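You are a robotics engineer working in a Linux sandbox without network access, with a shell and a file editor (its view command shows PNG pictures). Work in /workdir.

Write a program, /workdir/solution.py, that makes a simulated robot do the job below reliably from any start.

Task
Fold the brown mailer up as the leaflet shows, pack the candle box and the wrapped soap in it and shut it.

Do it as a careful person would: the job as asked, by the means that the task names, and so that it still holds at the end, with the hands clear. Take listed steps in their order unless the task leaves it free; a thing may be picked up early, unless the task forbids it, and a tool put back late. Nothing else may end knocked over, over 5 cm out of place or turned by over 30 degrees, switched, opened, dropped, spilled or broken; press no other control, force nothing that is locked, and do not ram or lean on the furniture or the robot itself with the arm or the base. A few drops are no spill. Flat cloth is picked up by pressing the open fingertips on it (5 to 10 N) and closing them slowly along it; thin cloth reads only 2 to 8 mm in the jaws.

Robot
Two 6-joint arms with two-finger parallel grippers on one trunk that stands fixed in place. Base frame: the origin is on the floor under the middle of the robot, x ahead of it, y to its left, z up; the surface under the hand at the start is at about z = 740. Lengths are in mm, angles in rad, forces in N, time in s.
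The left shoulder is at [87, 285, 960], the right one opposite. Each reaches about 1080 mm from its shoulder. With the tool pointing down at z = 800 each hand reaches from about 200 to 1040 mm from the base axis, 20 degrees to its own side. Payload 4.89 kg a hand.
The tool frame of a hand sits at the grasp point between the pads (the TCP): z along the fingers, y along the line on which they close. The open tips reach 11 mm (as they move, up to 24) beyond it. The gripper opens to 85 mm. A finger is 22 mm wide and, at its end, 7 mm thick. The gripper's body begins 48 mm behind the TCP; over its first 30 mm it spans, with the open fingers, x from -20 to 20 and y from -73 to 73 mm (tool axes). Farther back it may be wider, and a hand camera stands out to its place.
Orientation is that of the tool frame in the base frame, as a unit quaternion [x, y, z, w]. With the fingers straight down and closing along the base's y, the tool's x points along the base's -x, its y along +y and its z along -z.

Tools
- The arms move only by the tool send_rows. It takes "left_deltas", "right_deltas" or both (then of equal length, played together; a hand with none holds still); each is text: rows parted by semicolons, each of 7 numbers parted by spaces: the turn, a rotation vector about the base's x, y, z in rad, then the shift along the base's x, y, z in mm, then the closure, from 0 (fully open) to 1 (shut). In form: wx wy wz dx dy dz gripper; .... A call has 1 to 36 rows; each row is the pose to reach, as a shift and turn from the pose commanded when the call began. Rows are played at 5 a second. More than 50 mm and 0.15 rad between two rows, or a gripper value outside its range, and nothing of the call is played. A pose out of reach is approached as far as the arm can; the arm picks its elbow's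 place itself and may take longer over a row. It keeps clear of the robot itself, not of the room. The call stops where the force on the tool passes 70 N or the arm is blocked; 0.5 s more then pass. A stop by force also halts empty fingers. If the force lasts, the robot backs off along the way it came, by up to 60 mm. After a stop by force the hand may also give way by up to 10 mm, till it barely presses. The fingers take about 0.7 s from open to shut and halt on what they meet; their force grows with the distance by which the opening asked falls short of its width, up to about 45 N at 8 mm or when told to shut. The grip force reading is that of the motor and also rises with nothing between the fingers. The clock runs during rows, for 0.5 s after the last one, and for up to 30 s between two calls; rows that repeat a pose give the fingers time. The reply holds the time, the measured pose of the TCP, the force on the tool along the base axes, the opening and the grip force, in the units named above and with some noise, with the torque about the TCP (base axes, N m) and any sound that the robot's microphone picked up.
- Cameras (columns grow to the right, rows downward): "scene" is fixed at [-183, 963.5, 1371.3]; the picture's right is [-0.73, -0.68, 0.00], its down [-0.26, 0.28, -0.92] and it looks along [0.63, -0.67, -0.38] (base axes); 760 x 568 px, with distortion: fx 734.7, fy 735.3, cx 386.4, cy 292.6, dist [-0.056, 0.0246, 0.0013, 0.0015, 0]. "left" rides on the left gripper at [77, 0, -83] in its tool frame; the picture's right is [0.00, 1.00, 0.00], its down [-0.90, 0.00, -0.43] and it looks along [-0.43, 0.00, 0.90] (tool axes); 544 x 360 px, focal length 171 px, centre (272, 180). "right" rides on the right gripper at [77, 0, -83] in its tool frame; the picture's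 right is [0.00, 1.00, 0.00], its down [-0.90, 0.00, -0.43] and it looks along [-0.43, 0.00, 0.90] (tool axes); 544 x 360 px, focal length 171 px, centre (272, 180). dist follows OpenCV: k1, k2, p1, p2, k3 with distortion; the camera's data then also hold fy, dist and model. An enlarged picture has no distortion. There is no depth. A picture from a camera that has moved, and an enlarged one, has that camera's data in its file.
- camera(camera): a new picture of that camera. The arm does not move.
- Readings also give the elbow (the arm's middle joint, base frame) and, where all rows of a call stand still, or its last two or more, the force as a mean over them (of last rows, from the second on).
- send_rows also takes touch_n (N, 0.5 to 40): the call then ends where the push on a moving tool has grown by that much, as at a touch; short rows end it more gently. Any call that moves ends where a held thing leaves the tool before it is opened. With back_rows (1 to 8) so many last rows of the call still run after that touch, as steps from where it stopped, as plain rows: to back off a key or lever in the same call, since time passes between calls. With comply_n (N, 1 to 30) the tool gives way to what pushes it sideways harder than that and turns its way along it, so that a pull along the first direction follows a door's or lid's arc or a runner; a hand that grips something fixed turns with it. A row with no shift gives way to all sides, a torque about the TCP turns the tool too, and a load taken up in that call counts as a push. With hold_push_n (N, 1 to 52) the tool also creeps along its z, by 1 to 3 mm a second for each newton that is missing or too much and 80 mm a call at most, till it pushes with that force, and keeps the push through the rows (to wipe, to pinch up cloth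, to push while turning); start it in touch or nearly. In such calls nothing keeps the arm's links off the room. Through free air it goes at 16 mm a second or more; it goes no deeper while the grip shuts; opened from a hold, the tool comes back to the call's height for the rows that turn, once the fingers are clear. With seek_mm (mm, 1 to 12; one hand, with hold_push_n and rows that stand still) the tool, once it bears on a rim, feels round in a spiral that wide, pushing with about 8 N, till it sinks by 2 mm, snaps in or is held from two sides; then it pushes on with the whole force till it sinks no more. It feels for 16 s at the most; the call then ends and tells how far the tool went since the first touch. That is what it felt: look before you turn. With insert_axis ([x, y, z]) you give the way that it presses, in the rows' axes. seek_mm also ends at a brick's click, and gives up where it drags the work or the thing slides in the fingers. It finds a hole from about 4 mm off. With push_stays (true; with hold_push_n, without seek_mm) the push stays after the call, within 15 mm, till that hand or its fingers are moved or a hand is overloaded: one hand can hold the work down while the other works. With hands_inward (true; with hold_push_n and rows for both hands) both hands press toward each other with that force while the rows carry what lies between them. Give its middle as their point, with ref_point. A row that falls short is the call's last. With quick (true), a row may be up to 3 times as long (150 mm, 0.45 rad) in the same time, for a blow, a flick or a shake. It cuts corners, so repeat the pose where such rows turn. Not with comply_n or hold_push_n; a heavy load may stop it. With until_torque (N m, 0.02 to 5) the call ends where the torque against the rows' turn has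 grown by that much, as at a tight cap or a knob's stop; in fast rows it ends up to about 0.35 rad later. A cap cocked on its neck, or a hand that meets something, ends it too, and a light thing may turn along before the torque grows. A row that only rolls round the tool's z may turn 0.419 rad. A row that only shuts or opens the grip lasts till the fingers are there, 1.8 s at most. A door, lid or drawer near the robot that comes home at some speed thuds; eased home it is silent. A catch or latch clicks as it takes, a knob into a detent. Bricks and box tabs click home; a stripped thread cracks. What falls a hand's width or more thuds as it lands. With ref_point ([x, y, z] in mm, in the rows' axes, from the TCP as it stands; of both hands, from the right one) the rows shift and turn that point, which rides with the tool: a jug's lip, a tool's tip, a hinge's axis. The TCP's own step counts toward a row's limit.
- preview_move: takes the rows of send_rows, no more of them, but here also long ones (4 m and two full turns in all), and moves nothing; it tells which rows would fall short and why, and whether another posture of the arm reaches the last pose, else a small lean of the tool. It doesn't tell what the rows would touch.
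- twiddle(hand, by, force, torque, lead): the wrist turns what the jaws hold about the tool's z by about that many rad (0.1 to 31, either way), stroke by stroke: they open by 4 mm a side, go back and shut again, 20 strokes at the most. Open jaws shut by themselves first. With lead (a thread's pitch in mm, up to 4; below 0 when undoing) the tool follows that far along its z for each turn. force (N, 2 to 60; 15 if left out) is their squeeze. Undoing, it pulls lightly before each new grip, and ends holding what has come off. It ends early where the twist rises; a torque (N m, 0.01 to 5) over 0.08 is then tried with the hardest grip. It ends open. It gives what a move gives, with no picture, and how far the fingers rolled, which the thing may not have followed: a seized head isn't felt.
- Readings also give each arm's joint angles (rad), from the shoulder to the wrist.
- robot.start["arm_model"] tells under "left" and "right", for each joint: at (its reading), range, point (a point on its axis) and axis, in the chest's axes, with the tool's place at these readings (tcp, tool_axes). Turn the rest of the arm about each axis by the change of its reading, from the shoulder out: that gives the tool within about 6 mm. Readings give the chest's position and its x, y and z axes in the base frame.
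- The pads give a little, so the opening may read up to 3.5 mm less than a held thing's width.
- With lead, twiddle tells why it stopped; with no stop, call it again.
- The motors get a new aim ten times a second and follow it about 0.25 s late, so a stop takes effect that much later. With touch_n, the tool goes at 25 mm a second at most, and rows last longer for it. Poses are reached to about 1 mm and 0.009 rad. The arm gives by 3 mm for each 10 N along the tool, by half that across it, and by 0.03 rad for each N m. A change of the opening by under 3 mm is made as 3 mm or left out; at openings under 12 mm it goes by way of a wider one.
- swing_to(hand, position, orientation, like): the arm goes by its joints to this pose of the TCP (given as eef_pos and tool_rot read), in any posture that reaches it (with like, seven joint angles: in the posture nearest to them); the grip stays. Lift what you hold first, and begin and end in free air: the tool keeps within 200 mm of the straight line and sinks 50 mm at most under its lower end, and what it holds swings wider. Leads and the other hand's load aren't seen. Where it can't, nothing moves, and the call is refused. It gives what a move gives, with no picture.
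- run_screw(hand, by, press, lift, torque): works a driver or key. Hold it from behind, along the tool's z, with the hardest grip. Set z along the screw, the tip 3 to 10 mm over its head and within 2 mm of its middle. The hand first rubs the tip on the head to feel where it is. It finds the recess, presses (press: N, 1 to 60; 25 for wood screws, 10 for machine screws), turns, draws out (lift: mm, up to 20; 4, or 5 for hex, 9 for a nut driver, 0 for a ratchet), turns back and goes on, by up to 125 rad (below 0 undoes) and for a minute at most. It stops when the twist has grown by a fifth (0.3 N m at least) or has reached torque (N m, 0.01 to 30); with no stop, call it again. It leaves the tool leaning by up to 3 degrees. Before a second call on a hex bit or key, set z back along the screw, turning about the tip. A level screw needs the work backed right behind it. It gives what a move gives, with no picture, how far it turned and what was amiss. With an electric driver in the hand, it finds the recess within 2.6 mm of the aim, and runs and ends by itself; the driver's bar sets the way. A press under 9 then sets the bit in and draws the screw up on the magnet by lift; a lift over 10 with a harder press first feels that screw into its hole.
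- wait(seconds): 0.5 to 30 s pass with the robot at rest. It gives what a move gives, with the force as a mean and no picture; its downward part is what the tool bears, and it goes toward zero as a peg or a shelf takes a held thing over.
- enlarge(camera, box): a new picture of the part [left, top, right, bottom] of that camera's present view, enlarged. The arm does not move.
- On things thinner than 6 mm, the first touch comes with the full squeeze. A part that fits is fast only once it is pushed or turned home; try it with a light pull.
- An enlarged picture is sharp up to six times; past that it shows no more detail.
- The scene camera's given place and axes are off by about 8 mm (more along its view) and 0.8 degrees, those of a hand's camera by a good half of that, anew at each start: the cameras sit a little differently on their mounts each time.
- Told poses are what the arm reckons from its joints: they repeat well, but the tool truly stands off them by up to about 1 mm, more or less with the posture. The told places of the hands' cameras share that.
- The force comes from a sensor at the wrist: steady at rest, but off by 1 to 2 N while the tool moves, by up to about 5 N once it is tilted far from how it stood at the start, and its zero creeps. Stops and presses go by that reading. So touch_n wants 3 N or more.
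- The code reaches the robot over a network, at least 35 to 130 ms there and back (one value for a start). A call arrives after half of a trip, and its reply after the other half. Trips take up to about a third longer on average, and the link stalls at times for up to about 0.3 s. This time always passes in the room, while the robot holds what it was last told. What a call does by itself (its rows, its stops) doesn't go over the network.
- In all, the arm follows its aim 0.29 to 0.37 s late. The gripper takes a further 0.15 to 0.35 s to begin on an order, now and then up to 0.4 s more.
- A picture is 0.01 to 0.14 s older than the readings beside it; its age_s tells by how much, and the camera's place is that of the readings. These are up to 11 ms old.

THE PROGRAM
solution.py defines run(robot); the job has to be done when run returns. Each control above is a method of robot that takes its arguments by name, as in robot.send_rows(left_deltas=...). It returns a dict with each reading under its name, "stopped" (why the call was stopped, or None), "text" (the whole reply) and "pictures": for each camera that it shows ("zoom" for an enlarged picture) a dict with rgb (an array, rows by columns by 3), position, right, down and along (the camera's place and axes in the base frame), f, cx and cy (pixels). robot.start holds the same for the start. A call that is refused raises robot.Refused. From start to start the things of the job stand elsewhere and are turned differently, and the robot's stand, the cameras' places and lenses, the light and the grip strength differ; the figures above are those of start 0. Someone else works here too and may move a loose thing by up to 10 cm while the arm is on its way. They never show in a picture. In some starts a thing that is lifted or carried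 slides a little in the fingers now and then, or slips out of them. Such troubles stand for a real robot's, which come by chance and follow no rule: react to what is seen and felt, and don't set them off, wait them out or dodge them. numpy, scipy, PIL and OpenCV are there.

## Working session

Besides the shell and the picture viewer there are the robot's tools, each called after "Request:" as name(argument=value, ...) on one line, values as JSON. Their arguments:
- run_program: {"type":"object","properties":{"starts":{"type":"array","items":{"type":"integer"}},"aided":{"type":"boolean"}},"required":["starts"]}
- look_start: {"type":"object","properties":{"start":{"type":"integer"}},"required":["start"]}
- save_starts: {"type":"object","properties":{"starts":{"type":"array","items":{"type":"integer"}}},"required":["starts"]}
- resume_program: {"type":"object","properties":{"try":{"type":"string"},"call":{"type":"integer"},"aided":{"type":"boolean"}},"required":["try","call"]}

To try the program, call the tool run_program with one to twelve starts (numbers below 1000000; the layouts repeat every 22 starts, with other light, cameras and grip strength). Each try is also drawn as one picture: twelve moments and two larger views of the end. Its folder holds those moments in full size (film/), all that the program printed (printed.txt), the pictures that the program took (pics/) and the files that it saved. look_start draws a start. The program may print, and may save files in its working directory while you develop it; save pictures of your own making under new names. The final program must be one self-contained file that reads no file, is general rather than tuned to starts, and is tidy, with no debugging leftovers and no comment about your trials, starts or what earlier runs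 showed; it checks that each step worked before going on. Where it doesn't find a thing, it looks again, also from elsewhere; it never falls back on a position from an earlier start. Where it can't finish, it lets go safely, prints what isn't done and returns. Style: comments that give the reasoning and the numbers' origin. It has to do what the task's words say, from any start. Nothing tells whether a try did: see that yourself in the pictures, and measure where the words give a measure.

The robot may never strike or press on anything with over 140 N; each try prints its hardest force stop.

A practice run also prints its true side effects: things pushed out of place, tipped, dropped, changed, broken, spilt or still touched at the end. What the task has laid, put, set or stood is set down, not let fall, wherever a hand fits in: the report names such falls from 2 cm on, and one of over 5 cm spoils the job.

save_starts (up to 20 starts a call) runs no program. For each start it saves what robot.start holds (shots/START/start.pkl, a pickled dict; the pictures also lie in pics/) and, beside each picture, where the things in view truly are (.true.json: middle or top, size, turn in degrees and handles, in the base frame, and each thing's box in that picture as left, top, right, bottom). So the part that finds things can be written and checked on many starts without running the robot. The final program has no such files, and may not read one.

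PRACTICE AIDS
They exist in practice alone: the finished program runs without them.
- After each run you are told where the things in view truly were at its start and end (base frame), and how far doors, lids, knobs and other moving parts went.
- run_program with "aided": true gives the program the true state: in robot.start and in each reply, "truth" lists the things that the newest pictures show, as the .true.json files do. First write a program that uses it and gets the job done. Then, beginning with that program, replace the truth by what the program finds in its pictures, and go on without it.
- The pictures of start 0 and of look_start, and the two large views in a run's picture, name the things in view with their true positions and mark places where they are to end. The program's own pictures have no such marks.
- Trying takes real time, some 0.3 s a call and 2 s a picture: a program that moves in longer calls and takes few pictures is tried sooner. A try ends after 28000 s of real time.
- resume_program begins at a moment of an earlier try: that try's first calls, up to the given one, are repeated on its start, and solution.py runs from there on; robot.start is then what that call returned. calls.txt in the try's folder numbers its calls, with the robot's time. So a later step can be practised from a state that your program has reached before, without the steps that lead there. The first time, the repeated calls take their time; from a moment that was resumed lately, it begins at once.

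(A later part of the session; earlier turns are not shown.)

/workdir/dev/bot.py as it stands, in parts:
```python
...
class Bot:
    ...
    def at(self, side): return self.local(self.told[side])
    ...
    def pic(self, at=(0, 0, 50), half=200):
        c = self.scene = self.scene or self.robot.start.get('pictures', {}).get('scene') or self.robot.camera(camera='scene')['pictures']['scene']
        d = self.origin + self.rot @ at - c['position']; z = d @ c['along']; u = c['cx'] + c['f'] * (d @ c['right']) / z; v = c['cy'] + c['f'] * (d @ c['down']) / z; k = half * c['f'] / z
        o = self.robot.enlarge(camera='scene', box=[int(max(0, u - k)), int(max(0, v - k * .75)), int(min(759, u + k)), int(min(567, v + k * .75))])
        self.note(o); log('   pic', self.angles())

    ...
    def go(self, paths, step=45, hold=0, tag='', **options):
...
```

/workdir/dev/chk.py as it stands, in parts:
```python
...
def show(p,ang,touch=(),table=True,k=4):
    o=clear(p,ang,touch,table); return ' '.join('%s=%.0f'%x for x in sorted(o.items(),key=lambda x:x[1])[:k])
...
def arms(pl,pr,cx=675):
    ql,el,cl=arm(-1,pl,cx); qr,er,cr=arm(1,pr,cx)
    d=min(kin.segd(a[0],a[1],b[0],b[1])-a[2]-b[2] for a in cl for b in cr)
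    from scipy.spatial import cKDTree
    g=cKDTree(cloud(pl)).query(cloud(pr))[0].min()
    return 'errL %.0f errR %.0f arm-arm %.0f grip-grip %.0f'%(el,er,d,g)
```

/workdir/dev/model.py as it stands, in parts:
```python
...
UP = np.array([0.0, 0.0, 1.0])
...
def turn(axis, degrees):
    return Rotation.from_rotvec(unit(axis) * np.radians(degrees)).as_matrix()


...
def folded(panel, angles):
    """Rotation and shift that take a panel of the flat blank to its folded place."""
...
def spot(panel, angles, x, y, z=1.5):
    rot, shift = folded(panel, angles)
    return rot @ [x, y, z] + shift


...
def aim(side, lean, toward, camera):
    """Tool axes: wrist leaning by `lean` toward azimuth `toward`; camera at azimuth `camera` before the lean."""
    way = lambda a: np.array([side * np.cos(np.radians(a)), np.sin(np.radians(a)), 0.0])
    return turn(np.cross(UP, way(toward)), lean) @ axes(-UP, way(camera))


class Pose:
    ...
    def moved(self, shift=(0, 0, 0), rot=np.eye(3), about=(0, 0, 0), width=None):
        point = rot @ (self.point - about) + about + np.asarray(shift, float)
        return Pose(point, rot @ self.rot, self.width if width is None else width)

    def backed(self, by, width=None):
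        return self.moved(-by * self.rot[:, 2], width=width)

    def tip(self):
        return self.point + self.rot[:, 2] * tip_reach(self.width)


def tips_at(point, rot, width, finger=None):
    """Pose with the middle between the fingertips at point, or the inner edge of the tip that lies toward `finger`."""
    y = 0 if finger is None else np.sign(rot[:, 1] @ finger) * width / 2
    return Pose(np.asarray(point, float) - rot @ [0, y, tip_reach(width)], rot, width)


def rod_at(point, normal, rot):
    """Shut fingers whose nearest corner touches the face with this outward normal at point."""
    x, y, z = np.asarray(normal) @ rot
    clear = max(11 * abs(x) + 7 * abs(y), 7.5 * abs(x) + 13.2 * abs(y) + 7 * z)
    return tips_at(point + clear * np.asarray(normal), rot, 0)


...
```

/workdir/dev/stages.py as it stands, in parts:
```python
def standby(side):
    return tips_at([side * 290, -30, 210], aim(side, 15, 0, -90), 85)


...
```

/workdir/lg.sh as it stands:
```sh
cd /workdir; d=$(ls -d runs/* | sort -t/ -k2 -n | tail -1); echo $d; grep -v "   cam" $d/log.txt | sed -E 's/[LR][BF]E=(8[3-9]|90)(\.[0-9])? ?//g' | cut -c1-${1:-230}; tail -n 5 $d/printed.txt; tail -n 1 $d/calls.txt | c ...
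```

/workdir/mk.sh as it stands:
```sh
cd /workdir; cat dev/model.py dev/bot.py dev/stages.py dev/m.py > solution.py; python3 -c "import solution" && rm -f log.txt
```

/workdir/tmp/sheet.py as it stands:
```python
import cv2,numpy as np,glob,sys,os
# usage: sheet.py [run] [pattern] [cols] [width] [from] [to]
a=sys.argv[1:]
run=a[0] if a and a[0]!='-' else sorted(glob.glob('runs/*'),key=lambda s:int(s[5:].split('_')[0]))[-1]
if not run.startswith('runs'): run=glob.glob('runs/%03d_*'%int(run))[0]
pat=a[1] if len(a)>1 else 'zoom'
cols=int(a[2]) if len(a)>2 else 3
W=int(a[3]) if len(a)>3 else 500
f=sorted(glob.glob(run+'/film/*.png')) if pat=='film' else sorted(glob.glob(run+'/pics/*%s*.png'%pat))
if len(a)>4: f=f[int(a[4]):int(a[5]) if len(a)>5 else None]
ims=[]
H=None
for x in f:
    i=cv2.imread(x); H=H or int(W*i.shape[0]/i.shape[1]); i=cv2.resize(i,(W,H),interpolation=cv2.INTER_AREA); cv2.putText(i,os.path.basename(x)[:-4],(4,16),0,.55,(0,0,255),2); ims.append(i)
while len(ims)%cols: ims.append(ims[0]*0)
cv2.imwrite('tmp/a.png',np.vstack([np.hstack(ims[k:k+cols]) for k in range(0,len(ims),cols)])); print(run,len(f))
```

```bash
cd /workdir; sh lg.sh | sed -E 's/RIW=85.7 ROW=89.6 RWT=93.[67]//'; python3 tmp/sheet.py - zoom 1 800
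```

```text
runs/042_start2
lean      318 l[-101.   36.   21.] F[ 3. -2. -1.] T[27. 16. 17.] w34 g1 (5)  M[566   1 742] -89 t0 BW=89.6 FW=89.9 LIW=62.4 LOW=89.1 LWT=98.2 
squeeze   322 l[-105.   37.   21.] F[2. 1. 4.] T[85. 25.  0.] w9 g45 (3)  M[566   1 742] -89 t0 FW=89.7 LIW=103.1 LOW=89.8 LWT=77.3 
open      325 l[-105.   37.   19.] F[ 2. -1. -2.] T[20. 25. 20.] w24 g0 (6)  M[566   1 742] -89 t0 FW=89.9 LIW=99.7 LOW=89.6 LWT=79.5 
   >> ['heard: click, click']
swing     328 l[-113.   37.   17.] F[ 8. -1.  8.] T[-21. -14.   3.] w25 g5 (4)  M[566   1 741] -89 t0 FW=89.8 LIW=98.4 LOW=90.4 LWT=82 
push      331 l[-113.   36.   15.] F[ 7. -2. 30.] T[-70.  -9.  13.] w25 g3 (5)  M[566   1 742] -89 t0 FW=89.6 LIW=86.4 LOW=90.4 LWT=94.1 
push      334 l[-113.   36.   14.] F[ 5. -2. 43.] T[-125.  -15.    9.] w24 g2 (3)  M[566   1 742] -89 t0 FW=89.5 LIW=86.3 LOW=90.4 LWT=94.1 
push      337 l[-113.   36.   13.] F[ 5. -1. 50.] T[-160.  -12.   15.] w24 g2 (2)  M[566   1 742] -89 t0 FW=89.5 LIW=86.2 LOW=90.4 LWT=94.2 
push      339 l[-112.   36.   13.] F[ 5. -2. 54.] T[-190.   -8.   27.] w24 g1 (1)  M[566   1 742] -89 t0 FW=89.5 LIW=86.2 LOW=90.4 LWT=94.2 
push      342 l[-112.   36.   13.] F[ 4. -3. 61.] T[-205.  -11.   19.] w24 g1 (-1)  M[566   1 742] -89 t0 FW=89.5 LIW=85.9 LOW=90.2 LWT=94.5 
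push      345 l[-113.   36.   13.] F[ 7. -3. 63.] T[-209.   -9.   27.] w24 g2 (1)  M[566   1 742] -89 t0 FW=89.5 LIW=85.7 LOW=89.9 LWT=94.7 
push      347 l[-113.   36.   13.] F[ 7. -2. 63.] T[-216.   -8.   27.] w24 g2 (1)  M[566   1 742] -89 t0 FW=89.5 LIW=85.6 LOW=89.8 LWT=94.8 
push      350 l[-112.   36.   12.] F[ 5. -2. 66.] T[-233.   -8.   29.] w24 g0 (0)  M[566   1 742] -89 t0 FW=89.5 LIW=85.6 LOW=89.8 LWT=94.8 
up        351 l[-105.   37.   20.] F[ 2. -1. -2.] T[21. 27. 20.] w24 g0 (3)  M[566   1 742] -89 t0 FW=89.8 LIW=85.4 LOW=89.6 LWT=94.9 
done      359 r[290. -30. 209.] F[-0. -0.  0.] T[ 1. -7.  2.] w85 g0 | l[-290.  -30.  209.] F[-1. -0. -0.] T[  4. -16.  -1.] w85 g0  M[566   1 742] -89 t0 LIW=85.4 LOW=89.6 LWT=94.9 
   pic M[566   1 742] -89 t0 LIW=85.4 LOW=89.6 LWT=94.9 
140 358.7 s enlarge
runs/042_start2 1
```

View /workdir/tmp/a.png

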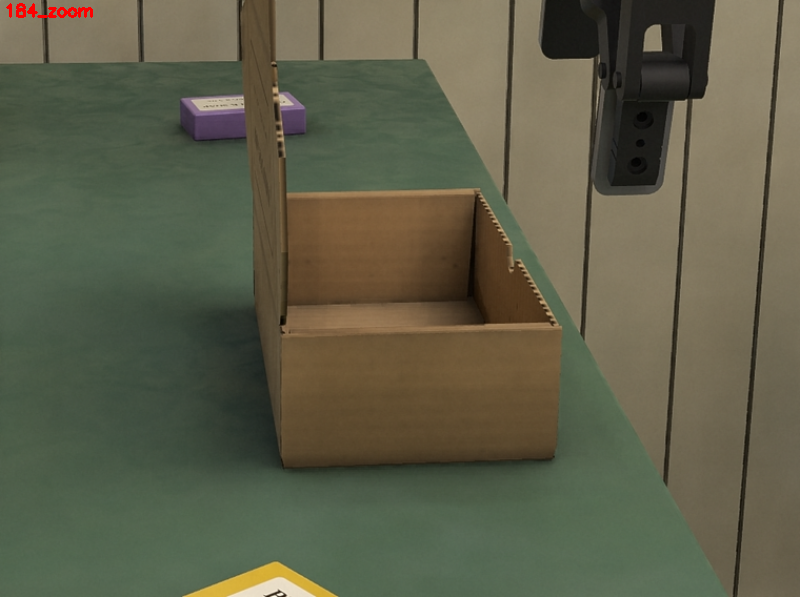

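```bash
cd /workdir; for r in 034 029 028; do echo == $r; cat runs/${r}_start2/log.txt | grep -v cam | sed -E 's/[LR][BF]E=(8[3-9]|90) ?//g; s/LLW=-2//' | cut -c1-200 | head -19; done
```

```text
== 034
grip      212 l[-45. -62.  39.] F[-1. -1.  7.] T[ -1. -21.  -1.] w3 g41 (-0)  M[562   2 741] -89 t0 BW=69 FW=90 
rolled    214 l[-48. -61.  49.] F[-1. -1. -2.] T[  6. -16.   1.] w3 g41 | r[226.  -8.  30.] F[-0.  1.  1.] T[-6. -4.  5.] w85 g0  M[563   2 752] -89 t5 BW=69 FW=87 LOW=4 
under     216 r[196.  -8.  29.] F[0. 0. 0.] T[2. 3. 1.] w85 g0 (-2)  M[563   2 752] -89 t5 BW=69 FW=87 LOW=4 
down      217 l[-45. -61.  39.] F[-4. -2.  7.] T[ -3. -93.  -5.] w3 g41 (-0)  M[563   2 741] -89 t0 BW=69 FW=90 RIW=2 ROW=4 RWT=2
50        220 r[152.  -7. 114.] F[ 1.  0. -1.] T[3. 6. 0.] w85 g0 (7)  M[563   2 742] -89 t0 BW=69 FW=90 RIW=8 ROW=42 RWT=9
crease    227 r[51. -7. 82.] F[ 3. -1.  6.] T[ -1. -18.   0.] w76 g3 (6)  M[564   3 741] -89 t0 BW=69 FW=90 RBE=99 RIW=11 ROW=90 RWT=52
back      231 r[161.  -8. 103.] F[-1. -0.  0.] T[ 2. -8. -1.] w75 g0 (6)  M[563   2 742] -89 t0 BW=69 FW=90 ROW=47 RWT=24
over      236 l[-109.   -1.   70.] F[1. 0. 0.] T[-3.  9.  1.] w80 g0 (0)  M[563   2 741] -89 t0 ROW=47 RWT=24
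ears      239 l[-109.    1.   52.] F[-0.  0.  5.] T[-0. -1.  1.] w21 g0 (0)  M[563   2 741] -89 t0 ROW=47 RWT=24
press     241 l[-108.    1.   44.] F[-2. -2. 18.] T[6. 1. 2.] w22 g0 (1)  M[563   2 741] -89 t0 ROW=46 RWT=24
roll 24   250 r[94. -7. 51.] F[1. 0. 4.] T[ 1. 11.  1.] w48 g1 (21)  M[563   2 741] -89 t0 FW=91 RIW=41 ROW=90 RWT=71
roll 70   252 r[100.  -7.  19.] F[-1. -0.  2.] T[-1.  9.  2.] w34 g1 (21)  M[563   2 741] -89 t0 FW=91 RIW=88 ROW=90 RWT=72
lean      255 r[100.  33.  20.] F[-1. -0.  1.] T[ 3. -2.  0.] w34 g1 (21)  M[564   2 741] -89 t0 BW=91 RIW=92 ROW=89 RWT=70
squeeze   258 r[105.  33.  17.] F[-1. -1.  2.] T[-7. -2. -1.] w9 g10 (21)  M[564   2 741] -89 t0 BW=91 RIW=111 ROW=90 RWT=69
push      260 r[105.  34.  10.] F[ 4. -5. 49.] T[-66.  -8.   2.] w10 g10 (19)  M[564   2 741] -89 t0 BW=91 RIW=110 ROW=90 RWT=70
up        262 r[105.  34.  10.] F[-0.  1. 10.] T[-28.  -1.   1.] w9 g10 (20)  M[564   2 741] -89 t0 BW=91 RIW=110 ROW=90 RWT=70
open      265 r[105.  32.  13.] F[1. 1. 2.] T[-9.  6.  7.] w40 g1 (21)  M[564   2 741] -89 t0 BW=91 RIW=100 ROW=90 RWT=65
seat      271 r[105.  -5.  65.] F[  5. -10.  44.] T[-28.  -3.   6.] w0 g36 (19)  M[563   1 741] -89 t0 RIW=78 ROW=47 RWT=44
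done      279 r[289. -29. 210.] F[-0.  0.  0.] T[-6. -1.  3.] w85 g0 | l[-290.  -30.  209.] F[-1. -0. -2.] T[  2. -13.  -2.] w85 g0  M[563   1 741] -89 t0 LFE=82 RIW=65 ROW=47 RWT=40
== 029
roll 4    267 r[93. -7. 63.] F[-0.  1.  3.] T[1. 7. 0.] w56 g1 (19)  M[563   3 741] -89 t0 RIW=10 ROW=88 RWT=67
roll 24   269 r[93. -8. 50.] F[1. 0. 3.] T[-1. 10.  1.] w48 g0 (20)  M[563   3 741] -89 t0 FW=91 RIW=22 ROW=86 RWT=90
roll 55   271 r[96. -8. 33.] F[-1.  0.  2.] T[-4. 13.  3.] w40 g2 (20)  M[563   3 741] -89 t0 FW=91 RIW=57 ROW=88 RWT=86
roll 70   273 r[100.  -8.  19.] F[-2.  1.  1.] T[-2. -1.  1.] w33 g1 (19)  M[563   3 741] -89 t0 FW=91 RIW=74 ROW=89 RWT=86
roll 83   275 r[101.  -7.  15.] F[-11.  -3.  14.] T[-14.  47.   7.] w26 g7 (19)  M[563   3 741] -89 t0 FW=91 RIW=80 ROW=89 RWT=86
squeeze   278 r[107.  -7.  13.] F[5. 1. 9.] T[51. -1.  6.] w9 g43 (20)  M[564   1 741] -89 t0 FW=91 RIW=110 ROW=90 RWT=70
open      280 r[105.  -8.  10.] F[-1. -0.  0.] T[-2.  5.  3.] w40 g0 (19)  M[564   1 742] -89 t0 FW=91 RIW=94 ROW=90 RWT=69
off       282 r[104.  -7. 100.] F[ 0. -0. -0.] T[ 1. 10.  0.] w40 g0 (21)  M[564   1 742] -89 t0 L=-6 RIW=88 ROW=89 RWT=69
   pic M[564   1 742] -89 t0 RIW=88 ROW=89 RWT=69
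== 028
roll 4    266 r[100.  -8.  66.] F[1. 1. 2.] T[-1.  2.  1.] w38 g0 (19)  M[563   3 741] -89 t0 RIW=10 RLW=-2 ROW=84 RWT=71
roll 24   268 r[100.  -8.  64.] F[ 6. -4. 17.] T[-13.  51.   2.] w34 g8 (20)  M[563   3 741] -89 t0 RIW=17 ROW=82 RWT=81
roll 55   270 r[103.  -7.  48.] F[13. -2. 21.] T[-4. 16.  6.] w40 g16 (19)  M[565   9 741] -89 t0 FW=91 RBE=94 RFE=94 RIW=62 ROW=90 RWT=97
roll 70   272 r[102.  -6.  45.] F[ 14. -10.  46.] T[-22.  94.   0.] w42 g33 (19)  M[565   9 741] -89 t0 FW=91 RBE=94 RFE=94 RIW=61 ROW=90 RWT=98
roll 83   274 r[101.  -6.  33.] F[-1. -6. 40.] T[ -9. 150.  -1.] w53 g29 (19)  M[565   9 741] -89 t0 FW=91 RBE=94 RFE=94 RIW=61 ROW=90 RWT=98
squeeze   277 r[101.  -6.  29.] F[-4. -5. 39.] T[ -8. 159.  -4.] w55 g28 (20)  M[565   9 741] -89 t0 BW=91 FW=91 RBE=91 RFE=91 RIW=62 ROW=90 RWT=98
open      278 r[101.  -6.  29.] F[-4. -5. 38.] T[ -9. 159.  -2.] w55 g28 (20)  M[565   9 741] -89 t0 BW=91 FW=91 RBE=91 RFE=91 RIW=62 ROW=90 RWT=97
off       280 r[105.  -8.  99.] F[-0. -0.  0.] T[ 1. -0.  0.] w40 g0 (21) STOP M[564  -2 759] -89 t9 FW=91 LBE=81 LFE=82 LOW=9 RIW=53 ROW=63 RWT=61
   pic M[564  -2 759] -89 t9 LBE=81 LFE=82 LOW=9 RIW=53 ROW=63 RWT=61
```

```bash
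cd /workdir
python3 tmp/rect.py; ls runs/004_start1/pics | grep zoom.png
```

```text
004_zoom.png
005_zoom.png
006_zoom.png
007_zoom.png
008_zoom.png
012_zoom.png
```

View /workdir/tmp/a.png

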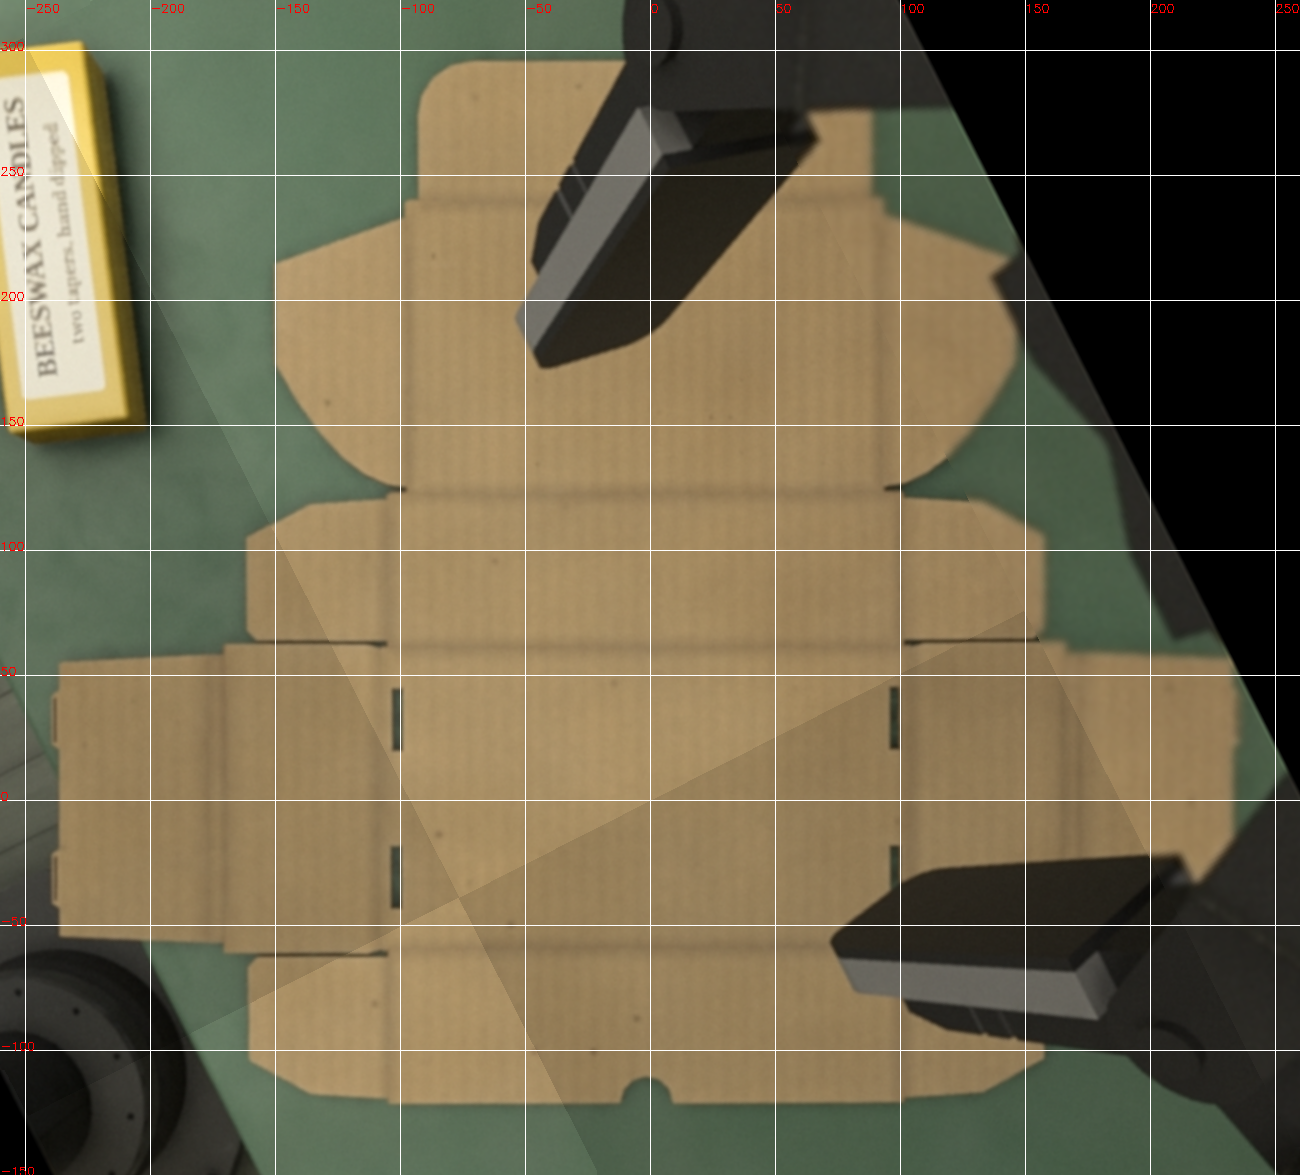

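```bash
cd /workdir; cat >> dev/stages.py <<'E'


def on_rim(side):
    rot = aim(side, 30, 0, 0)
    return tips_at([side * 110.5, -18, 65.5], rot, 60)


def hold_rim(bot, side):
    pose = on_rim(side)
    bot.go({side: [pose.backed(70), pose.backed(5)]})
    bot.go({side: [pose]}, hold=9, hold_push_n=32, push_stays=True, insert_axis=[0, 0, -1], tag='hold')


def leave_rim(bot, side):
    bot.go({side: [bot.at(side).moved(UP * 20)]}, step=8)
    bot.go({side: [bot.at(side).backed(70), standby(side)]})


WING_AIMS = ((0, 40, 40), (45, 45, 20), (90, 48, -10), (130, 42, -45), (165, 32, -75))


def on_wing(side, angle, gap=0):
    angles = {'back': 90, 'lid': np.interp(angle, (0, 20, 90, 165), (0, 8, 0, -9)), ('wing', side): angle}
    keys = np.array(WING_AIMS)
    lean, toward = (np.interp(angle, keys[:, 0], keys[:, k]) for k in (1, 2))
    return rod_at(spot(('wing', side), angles, side * 137, 180, -gap), -folded(('wing', side), angles)[0][:, 2], aim(side, lean, toward, -90))


def fold_wing(bot, side):
    start = on_wing(side, -5, 12)
    bot.go({side: [start.moved((side * 70, 20, 70)), start.moved((side * 10, 15, 10)), start]}, tag='wing')
    bot.go({side: [on_wing(side, a) for a in np.linspace(-5, 90, 9)]}, step=10, tag='  90')
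    bot.go({side: [on_wing(side, a) for a in np.linspace(90, 168, 7)]}, step=10, hold=2, tag='  165')
    bot.go({side: [on_wing(side, a) for a in np.linspace(165, 65, 7)] + [on_wing(side, 65).backed(80), standby(side)]}, step=20, tag='  off')


def on_tuck(lid, tuck, radius, lean, gap=0):
    angles = {'back': 90, 'lid': lid, 'tuck': tuck}
    rot, normal = aim(1, lean, -90, -90), -folded('tuck', angles)[0][:, 2]
    edge = -11 * np.clip(4 * normal @ rot[:, 0], -1, 1) * rot[:, 0]
    return tips_at(spot('tuck', angles, 0, 244.1 + radius, -gap) - edge, rot, 0)


LOWER = ((0, 0, 40, 0), (15, 3, 40, 0), (35, 3, 40, 0), (55, 3, 40, 0), (72, 3, 40, 0), (88, 3, 40, 0))
TUCK = ((88, 20, 32, 0), (88, 32, 31, 2), (86.5, 48, 31, 8), (85, 62, 31, 14), (80, 79, 31, 22), (72, 88, 31, 26), (62, 97, 31, 30), (57, 105, 31, 30), (57, 116, 31, 30))
ENTER = ((62, 113, 31, 30), (67, 110, 31, 30), (72, 106, 31, 30))
E
cat > tmp/c.py <<'E'
import sys; sys.path.insert(0,'/workdir/dev')
from chk import *
exec(open('/workdir/dev/stages.py').read())
T={'back':90,'front':90}
for s in (1,-1):
    for n in ('front ear','back ear','outer','top','inner'): T[n,s]=90
print('rim',show(on_rim(-1),T,[('top',-1),('outer',-1)]))
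for l in (0,30,60,90): print('rim lid',l,show(on_rim(-1),{**T,'lid':l,('wing',-1):84},[('top',-1),('outer',-1),('inner',-1)],k=6))
for a in (-5,20,45,70,90,110,130,150,165):
    A={**T,'lid':np.interp(a,(0,20,90,165),(0,8,0,-9)),('wing',1):a}
    p=on_wing(1,a); print(a,p.tip(),show(p,A,[('wing',1)]),arms(on_rim(-1),p,600))
for k in LOWER+TUCK+ENTER:
    A={**T,'lid':k[0],'tuck':k[1],('wing',1):90,('wing',-1):90}
    p=on_tuck(*k); print(k,p.tip(),show(p,A,['tuck']),arms(on_rim(-1),p,600))
E
python3 tmp/c.py
```

```text
rim topL(pad)=1 outerL(pad)=2 innerL=5 front earL=6
rim lid 0 topL(pad)=1 outerL(pad)=2 innerL(pad)=5 front earL=6 front=6 wingL=10
rim lid 30 wingL=-1 topL(pad)=1 outerL(pad)=2 innerL(pad)=5 front earL=6 front=6
rim lid 60 wingL=0 topL(pad)=1 outerL(pad)=2 innerL(pad)=5 front earL=6 front=6
rim lid 90 topL(pad)=1 outerL(pad)=2 innerL(pad)=5 front earL=6 front=6 lid=7
-5 [135.7  77.8 120. ] wingR(pad)=-0 wingR=13 lid=34 tuck=49 errL 0 errR 0 arm-arm 314 grip-grip 244
20 [138.3  50.2 119. ] wingR(pad)=-0 wingR=20 lid=34 tuck=51 errL 0 errR 0 arm-arm 314 grip-grip 241
45 [133.1  36.1 117.9] wingR(pad)=0 wingR=22 lid=31 tuck=50 errL 0 errR 0 arm-arm 312 grip-grip 235
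70 [119.6  25.1 118.6] wingR(pad)=0 wingR=23 lid=28 tuck=44 errL 0 errR 0 arm-arm 301 grip-grip 222
90 [104.   21.6 120. ] wingR(pad)=-0 wingR=22 lid=28 tuck=43 errL 0 errR 0 arm-arm 283 grip-grip 206
110 [ 91.4  23.5 121.6] wingR(pad)=0 wingR=22 lid=28 tuck=46 errL 0 errR 0 arm-arm 258 grip-grip 193
130 [ 79.3  29.2 122.9] wingR(pad)=-0 wingR=22 lid=25 tuck=47 errL 0 errR 0 arm-arm 228 grip-grip 178
150 [ 68.1  39.1 123.3] wingR(pad)=0 lid=19 wingR=21 tuck=44 errL 0 errR 0 arm-arm 194 grip-grip 144
165 [ 61.4  49.6 122.6] wingR(pad)=-0 lid=11 wingR=20 tuck=37 errL 0 errR 0 arm-arm 171 grip-grip 123
(0, 0, 40, 0) [ -0.   74.  224.1] tuck(pad)=0 tuck=24 lid=40 wingR=99 errL 0 errR 0 arm-arm 170 grip-grip 122
(15, 3, 40, 0) [ -0.   30.6 218.5] tuck(pad)=0 tuck=24 lid=38 wingR=98 errL 0 errR 0 arm-arm 155 grip-grip 105
(35, 3, 40, 0) [ -0.  -19.7 194.9] tuck(pad)=0 tuck=27 lid=32 wingR=95 errL 0 errR 0 arm-arm 139 grip-grip 89
(55, 3, 40, 0) [ -0.  -58.8 155.5] tuck(pad)=0 lid=24 tuck=32 front=91 errL 0 errR 0 arm-arm 123 grip-grip 69
(72, 3, 40, 0) [ -0.  -79.7 113.1] tuck(pad)=-0 lid=20 tuck=36 front=49 errL 0 errR 0 arm-arm 110 grip-grip 58
(88, 3, 40, 0) [  0.  -99.   69.3] tuck(pad)=-0 front=26 lid=30 tuck=37 errL 0 errR 0 arm-arm 106 grip-grip 73
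(88, 20, 32, 0) [   0.  -100.1   60. ] tuck(pad)=0 front=26 lid=31 tuck=35 errL 0 errR 0 arm-arm 105 grip-grip 69
(88, 32, 31, 2) [  0.  -96.8  53.9] tuck(pad)=0 front=23 lid=28 tuck=32 errL 0 errR 0 arm-arm 105 grip-grip 66
(86.5, 48, 31, 8) [  0.  -92.1  49.4] tuck(pad)=0 front=18 lid=26 tuck=28 errL 0 errR 0 arm-arm 109 grip-grip 66
(85, 62, 31, 14) [  0.  -86.7  46.9] tuck(pad)=0 front=13 lid=23 tuck=24 errL 0 errR 0 arm-arm 113 grip-grip 67
(80, 79, 31, 22) [  0.  -79.2  52.6] tuck(pad)=0 front=6 lid=21 tuck=22 errL 0 errR 0 arm-arm 117 grip-grip 69
(72, 88, 31, 26) [  0.  -74.3  67.9] tuck(pad)=-0 front=8 lid=22 tuck=23 errL 0 errR 0 arm-arm 119 grip-grip 76
(62, 97, 31, 30) [  0.  -66.3  86.6] tuck(pad)=-0 front=21 lid=24 tuck=26 errL 0 errR 0 arm-arm 120 grip-grip 81
(57, 105, 31, 30) [  0.  -59.5  95. ] tuck(pad)=-0 lid=23 tuck=25 front=26 errL 0 errR 0 arm-arm 118 grip-grip 74
(57, 116, 31, 30) [  0.  -53.8  93.5] tuck(pad)=-0 lid=19 tuck=19 front=24 errL 0 errR 0 arm-arm 115 grip-grip 71
(62, 113, 31, 30) [  0.  -58.   84.3] tuck(pad)=-0 front=15 lid=18 tuck=18 errL 0 errR 0 arm-arm 116 grip-grip 76
(67, 110, 31, 30) [  0.  -61.4  74.7] tuck(pad)=0 front=9 tuck=17 lid=17 errL 0 errR 0 arm-arm 117 grip-grip 76
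(72, 106, 31, 30) [  0.  -64.5  64.9] tuck(pad)=-0 front=2 tuck=16 lid=17 errL 0 errR 0 arm-arm 118 grip-grip 72
```

```bash
cd /workdir; python3 - <<'E'
s=open('dev/stages.py').read()
s=s.replace("tips_at([side * 110.5, -18, 65.5], rot, 60)","tips_at([side * 113, -18, 64], rot, 60)")
s=s.replace("(62, 97, 31, 30), (57, 105, 31, 30), (57, 116, 31, 30))","(62, 97, 31, 22), (57, 105, 31, 18), (57, 116, 31, 15))").replace("((62, 113, 31, 30), (67, 110, 31, 30), (72, 106, 31, 30))","((62, 113, 31, 15), (67, 110, 31, 15), (72, 106, 31, 15))")
s+='''

def on_lid(angle, gap=0):
    angles = {'back': 90, 'lid': angle}
    return rod_at(spot('lid', angles, 0, 225, -gap), -folded('lid', angles)[0][:, 2], aim(1, 0, -90, -90))


def shut(bot, side):
    start = on_tuck(*LOWER[0], 15)
    bot.go({side: [start.moved((side * 150, 10, 50)), start.moved(UP * 40), start]}, tag='behind')
    for part in (LOWER[:3], LOWER[3:], TUCK[:4], TUCK[4:7], TUCK[7:], ENTER):
        bot.go({side: [on_tuck(*k) for k in part]}, step=6, hold=1, tag='%d/%d' % part[-1][:2]); bot.pic((0, 0, 80), 170)
    off = on_tuck(*ENTER[-1]).moved((0, -12, 4))
    bot.go({side: [off, off.moved(UP * 70), on_lid(65, 10)]}, step=15, tag='off')
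    bot.go({side: [on_lid(a) for a in (70, 80, 88)]}, step=6, tag='88')
    bot.go({side: [on_lid(93)]}, step=3, hold=5, tag='93')
    bot.go({side: [on_lid(75, 30), standby(side)]}, step=20, tag='up')
'''
open('dev/stages.py','w').write(s)
E
cat > dev/m.py <<'E'


def run(robot):
    bot = Bot(robot); bot.origin, bot.rot = np.array([566., 1, 740]), turn(UP, -89)
    hold_rim(bot, 1); fold_wing(bot, -1); bot.pic(); leave_rim(bot, 1)
    hold_rim(bot, -1); fold_wing(bot, 1); bot.pic()
    shut(bot, 1)
    leave_rim(bot, -1); bot.pic()
E
sh mk.sh
```

```text
(no output)
```

Request:
resume_program(try="042_start2", call=140, aided=true)

```text
start 2: the program ran to its end; ended at 447 s after 37 calls; force stops 0; side effects: none; picture: runs/043_start2/film.png
truly, at the start (base frame, mm): brown mailer middle [634.0, -88.0, 741.0], turned -100.0 degrees; candle box middle [610.0, 306.0, 749.0], turned 125.0 degrees; brown mailer inside top [638.0, -89.0, 743.0], turned -100.0 degrees; wrapped soap middle [623.0, -494.0, 750.0], turned 11.0 degrees; brown mailer left front ear middle [567.0, 59.0, 741.0], turned to -0.0 degrees (shut 90.0, open 0.0); brown mailer right inner wall middle [597.0, -294.0, 741.0], turned to 0.0 degrees (shut 90.0, open 0.0); brown mailer right wall top middle [603.0, -260.0, 741.0], turned to 0.0 degrees (shut 90.0, open 0.0); brown mailer right front ear middle [520.0, -202.0, 741.0], turned to -0.0 degrees (shut 90.0, open 0.0); brown mailer right outer wall middle [609.0, -226.0, 741.0], turned to 0.0 degrees (shut 90.0, open 0.0); brown mailer left wall top middle [665.0, 84.0, 741.0], turned to 0.0 degrees (shut 90.0, open 0.0); brown mailer left outer wall middle [658.0, 50.0, 741.0], turned to 0.0 degrees (shut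 90.0, open 0.0); brown mailer left inner wall middle [671.0, 118.0, 741.0], turned to 0.0 degrees (shut 90.0, open 0.0); brown mailer front wall middle [542.0, -72.0, 741.0], turned to 0.0 degrees (shut 90.0, open 0.0); brown mailer right back ear middle [701.0, -234.0, 741.0], turned to 0.0 degrees (shut 90.0, open 0.0); brown mailer left back ear middle [747.0, 26.0, 741.0], turned to 0.0 degrees (shut 90.0, open 0.0); brown mailer back wall middle [726.0, -104.0, 741.0], turned to -0.0 degrees (shut 90.0, open 0.0)
truly, at the end (base frame, mm): brown mailer middle [570.0, 0.0, 741.0], turned -86.0 degrees; candle box middle [611.0, 306.0, 749.0], turned 126.0 degrees; brown mailer inside top [574.0, 0.0, 743.0], turned -86.0 degrees; wrapped soap middle [623.0, -494.0, 750.0], turned 11.0 degrees; brown mailer right lid wing middle [574.0, -97.0, 820.0], turned to 90.2 degrees (shut 90.0, open 0.0); brown mailer left lid wing middle [559.0, 96.0, 820.0], turned to 90.8 degrees (shut 90.0, open 0.0); brown mailer right wall top middle [578.0, -105.0, 804.0], turned to 93.5 degrees (shut 90.0, open 0.0); brown mailer left wall top middle [562.0, 104.0, 804.0], turned to 93.8 degrees (shut 90.0, open 0.0); brown mailer right outer wall middle [578.0, -109.0, 773.0], turned to 89.6 degrees (shut 90.0, open 0.0); brown mailer left outer wall middle [562.0, 108.0, 773.0], turned to 89.6 degrees (shut 90.0, open 0.0); brown mailer left front ear middle [528.0, 102.0, 771.0], turned to 89.6 degrees (shut 90.0, open 0.0); brown mailer right inner wall middle [577.0, -102.0, 773.0], turned to 85.8 degrees (shut 90.0, open 0.0); brown mailer left inner wall middle [562.0, 101.0, 773.0], turned to 85.6 degrees (shut 90.0, open 0.0); brown mailer tuck flap middle [506.0, -5.0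, 883.0], turned to 14.3 degrees (shut 90.0, open 0.0); brown mailer lid middle [581.0, 0.0, 839.0], turned to 53.9 degrees (shut 90.0, open 0.0); brown mailer front wall middle [509.0, -5.0, 773.0], turned to 90.7 degrees (shut 90.0, open 0.0)
truly, parts that move: brown mailer left front ear turns from 90 (shut) to 0 (open) degrees: -0 at the start, -0 to 90 on the way, 89.6 at the end; brown mailer right inner wall turns from 90 (shut) to 0 (open) degrees: 0 at the start, 0 to 85.8 on the way, 85.8 at the end; brown mailer right wall top turns from 90 (shut) to 0 (open) degrees: 0 at the start, 0 to 93.7 on the way, 93.5 at the end; brown mailer right front ear turns from 90 (shut) to 0 (open) degrees: -0 at the start, -0 to 90 on the way, 89.6 at the end; brown mailer right outer wall turns from 90 (shut) to 0 (open) degrees: 0 at the start, 0 to 90.4 on the way, 89.6 at the end; brown mailer left wall top turns from 90 (shut) to 0 (open) degrees: 0 at the start, 0 to 98.4 on the way, 93.8 at the end; brown mailer left outer wall turns from 90 (shut) to 0 (open) degrees: 0 at the start, 0 to 90.4 on the way, 89.6 at the end; brown mailer left inner wall turns from 90 (shut) to 0 (open) degrees: 0 at the start, 0 to 103.1 on the way, 85.6 at the end
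```

```bash
cd /workdir; sh lg.sh | sed -E 's/[LR](IW=85|OW=89|WT=9[34])(\.[0-9])? ?//g'; python3 tmp/sheet.py - zoom 3 500
```

```text
runs/043_start2
hold      366 r[113. -17.  61.] F[ 1. -3. 32.] T[-40.  36.   9.] w62 g9 (-1)  M[566   1 742] -89 t0 BW=89.6 FW=89.9 ROW=90.4 
wing      368 l[-135.   89.  121.] F[-3.  1. -0.] T[-11. -34.   9.] w0 g34 (31)  M[566   1 742] -89 t0 BW=89.6 FW=89.9 ROW=90.2 
  90      371 l[-104.   21.  121.] F[-3.  0. -3.] T[  3. -46.  -4.] w0 g34 (31)  M[564   2 742] -88 t0 LLW=87.3 L=4.9 ROW=90.4 
  165     375 l[-60.  51. 123.] F[ 1. -2. -3.] T[23.  9.  9.] w0 g34 (31)  M[564   2 742] -88 t0 LLW=171.9 L=-4.6 ROW=90.4 
  off     380 l[-290.  -30.  211.] F[-0.  0. -1.] T[-5. -8. -2.] w85 g0 (31)  M[564   2 742] -88 t0 BW=89.3 FW=89.9 LLW=90.9 ROW=90.3 
   pic M[564   2 742] -88 t0 BW=89.3 FW=89.9 LLW=90.9 ROW=90.3 
hold      391 l[-113.  -16.   61.] F[-4. -2. 32.] T[-16. -70.   0.] w62 g12 (0)  M[564   2 741] -88 t0 BW=89.3 FW=89.9 LLW=90.9 LOW=90.4 
wing      394 r[135.  90. 120.] F[-0.  0.  2.] T[ 8. -9.  0.] w0 g35 (33)  M[564   2 741] -88 t0 BW=89.3 FW=89.9 LLW=90.9 LOW=90.4 
  90      398 r[105.  22. 120.] F[2. 1. 1.] T[ 1. -6.  4.] w0 g35 (33)  M[563   2 742] -89 t0 LLW=90.9 LOW=90.4 L=4.6 RLW=84.6 
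  165     402 r[ 61.  51. 123.] F[ 0. -1. -0.] T[-8. -6.  0.] w0 g36 (31)  M[563   2 742] -89 t0 LLW=90.8 LOW=90.4 L=-4.6 RLW=170.9 
  off     407 r[290. -30. 209.] F[-0.  0.  0.] T[-6. -3.  2.] w85 g0 (31)  M[563   2 742] -89 t0 BW=89.1 FW=89.9 LLW=90.8 LOW=90.4 
   pic M[563   2 741] -89 t0 BW=89.1 FW=89.9 LLW=90.8 LOW=90.4 
behind    410 r[  0.  89. 224.] F[0. 0. 1.] T[-0. -1.  3.] w0 g36 (31)  M[563   2 742] -89 t0 BW=89.2 FW=89.9 LLW=90.8 LOW=90.4 RLW=90.3 
35/3      415 r[  0. -19. 195.] F[0. 2. 1.] T[-6.  7.  0.] w0 g36 (31)  M[563   2 741] -89 t0 BW=91.2 FW=89.9 LLW=90.8 LOW=90.4 L=32.7 RLW=90.3 TF=2.6
   pic M[563   2 741] -89 t0 BW=91.2 FW=89.9 LLW=90.8 LOW=90.4 L=32.7 RLW=90.3 TF=2.6
88/3      421 r[  0. -99.  70.] F[1. 0. 2.] T[-2.  1.  2.] w0 g36 (31)  M[563   2 741] -89 t0 FW=89.9 LLW=90.8 LOW=90.4 L=86.9 RLW=90.3 TF=2.6
   pic M[563   2 741] -89 t0 FW=89.9 LLW=90.8 LOW=90.4 L=86.9 RLW=90.3 TF=2.6
85/62     423 r[  1. -90.  50.] F[  1. -12.   8.] T[-17.   0.   0.] w0 g36 (32)  M[566   2 741] -88 t0 FW=91.3 LLW=90.8 LOW=90.4 L=86.9 RLW=90.3 TF=43.1
   pic M[566   2 741] -88 t0 FW=91.3 LLW=90.8 LOW=90.4 L=86.9 RLW=90.3 TF=43.1
62/97     426 r[ -0. -67.  88.] F[-0. -0.  1.] T[-3.  3.  3.] w0 g35 (32)  M[571   2 741] -86 t0 FW=91.1 LLW=90.8 LOW=90.4 L=78.4 RLW=90.3 TF=21.7
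   pic M[571   2 741] -86 t0 FW=91.1 LLW=90.8 LOW=90.4 L=78.4 RLW=90.3 TF=21.7
57/116    428 r[  1. -55.  96.] F[ 0. -0.  1.] T[-1. -2.  0.] w0 g36 (32)  M[571   2 741] -86 t0 FW=91 LLW=90.8 LOW=90.4 L=75.2 RLW=90.3 TF=20.8
   pic M[571   2 741] -86 t0 FW=91 LLW=90.8 LOW=90.4 L=75.2 RLW=90.3 TF=20.8
72/106    430 r[  0. -66.  67.] F[-0.  1.  2.] T[-11.  -3.   1.] w0 g36 (32)  M[571   2 741] -86 t0 FW=90.9 LLW=90.8 LOW=90.4 L=86.7 RLW=90.3 TF=19.7
   pic M[571   2 741] -86 t0 FW=90.9 LLW=90.8 LOW=90.4 L=86.7 RLW=90.3 TF=19.7
off       433 r[  0. -23. 121.] F[-0. -0.  1.] T[ 1. -4.  2.] w0 g35 (32)  M[571   2 741] -86 t0 BW=91.2 FW=90.9 LLW=90.8 LOW=90.4 L=59.8 RLW=90.3 TF=19.5
88        436 r[  0. -39.  69.] F[0. 1. 2.] T[-8.  1.  4.] w0 g36 (32)  M[571   2 741] -86 t0 BW=91.2 FW=90.9 LLW=90.8 LOW=90.4 L=87 RLW=90.3 TF=19.5
93        438 r[  0. -39.  67.] F[ 2. -2. 16.] T[-24.  -4.   5.] w0 g36 (31)  M[571   2 741] -86 t0 BW=91.2 FW=90.8 LLW=90.8 LOW=90.4 L=87.8 RLW=90.3 TF=14.3
up        443 r[290. -30. 210.] F[-0. -0.  0.] T[-1. -5.  1.] w85 g0 (32)  M[571   2 741] -86 t0 BW=91.1 FW=90.8 LLW=90.8 LOW=90.4 L=54.2 RLW=90.3 TF=14.3
   pic M[570   0 741] -86 t0 LLW=90.8 RLW=90.2 TF=14.3
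177 447.5 s enlarge
runs/043_start2 10
```

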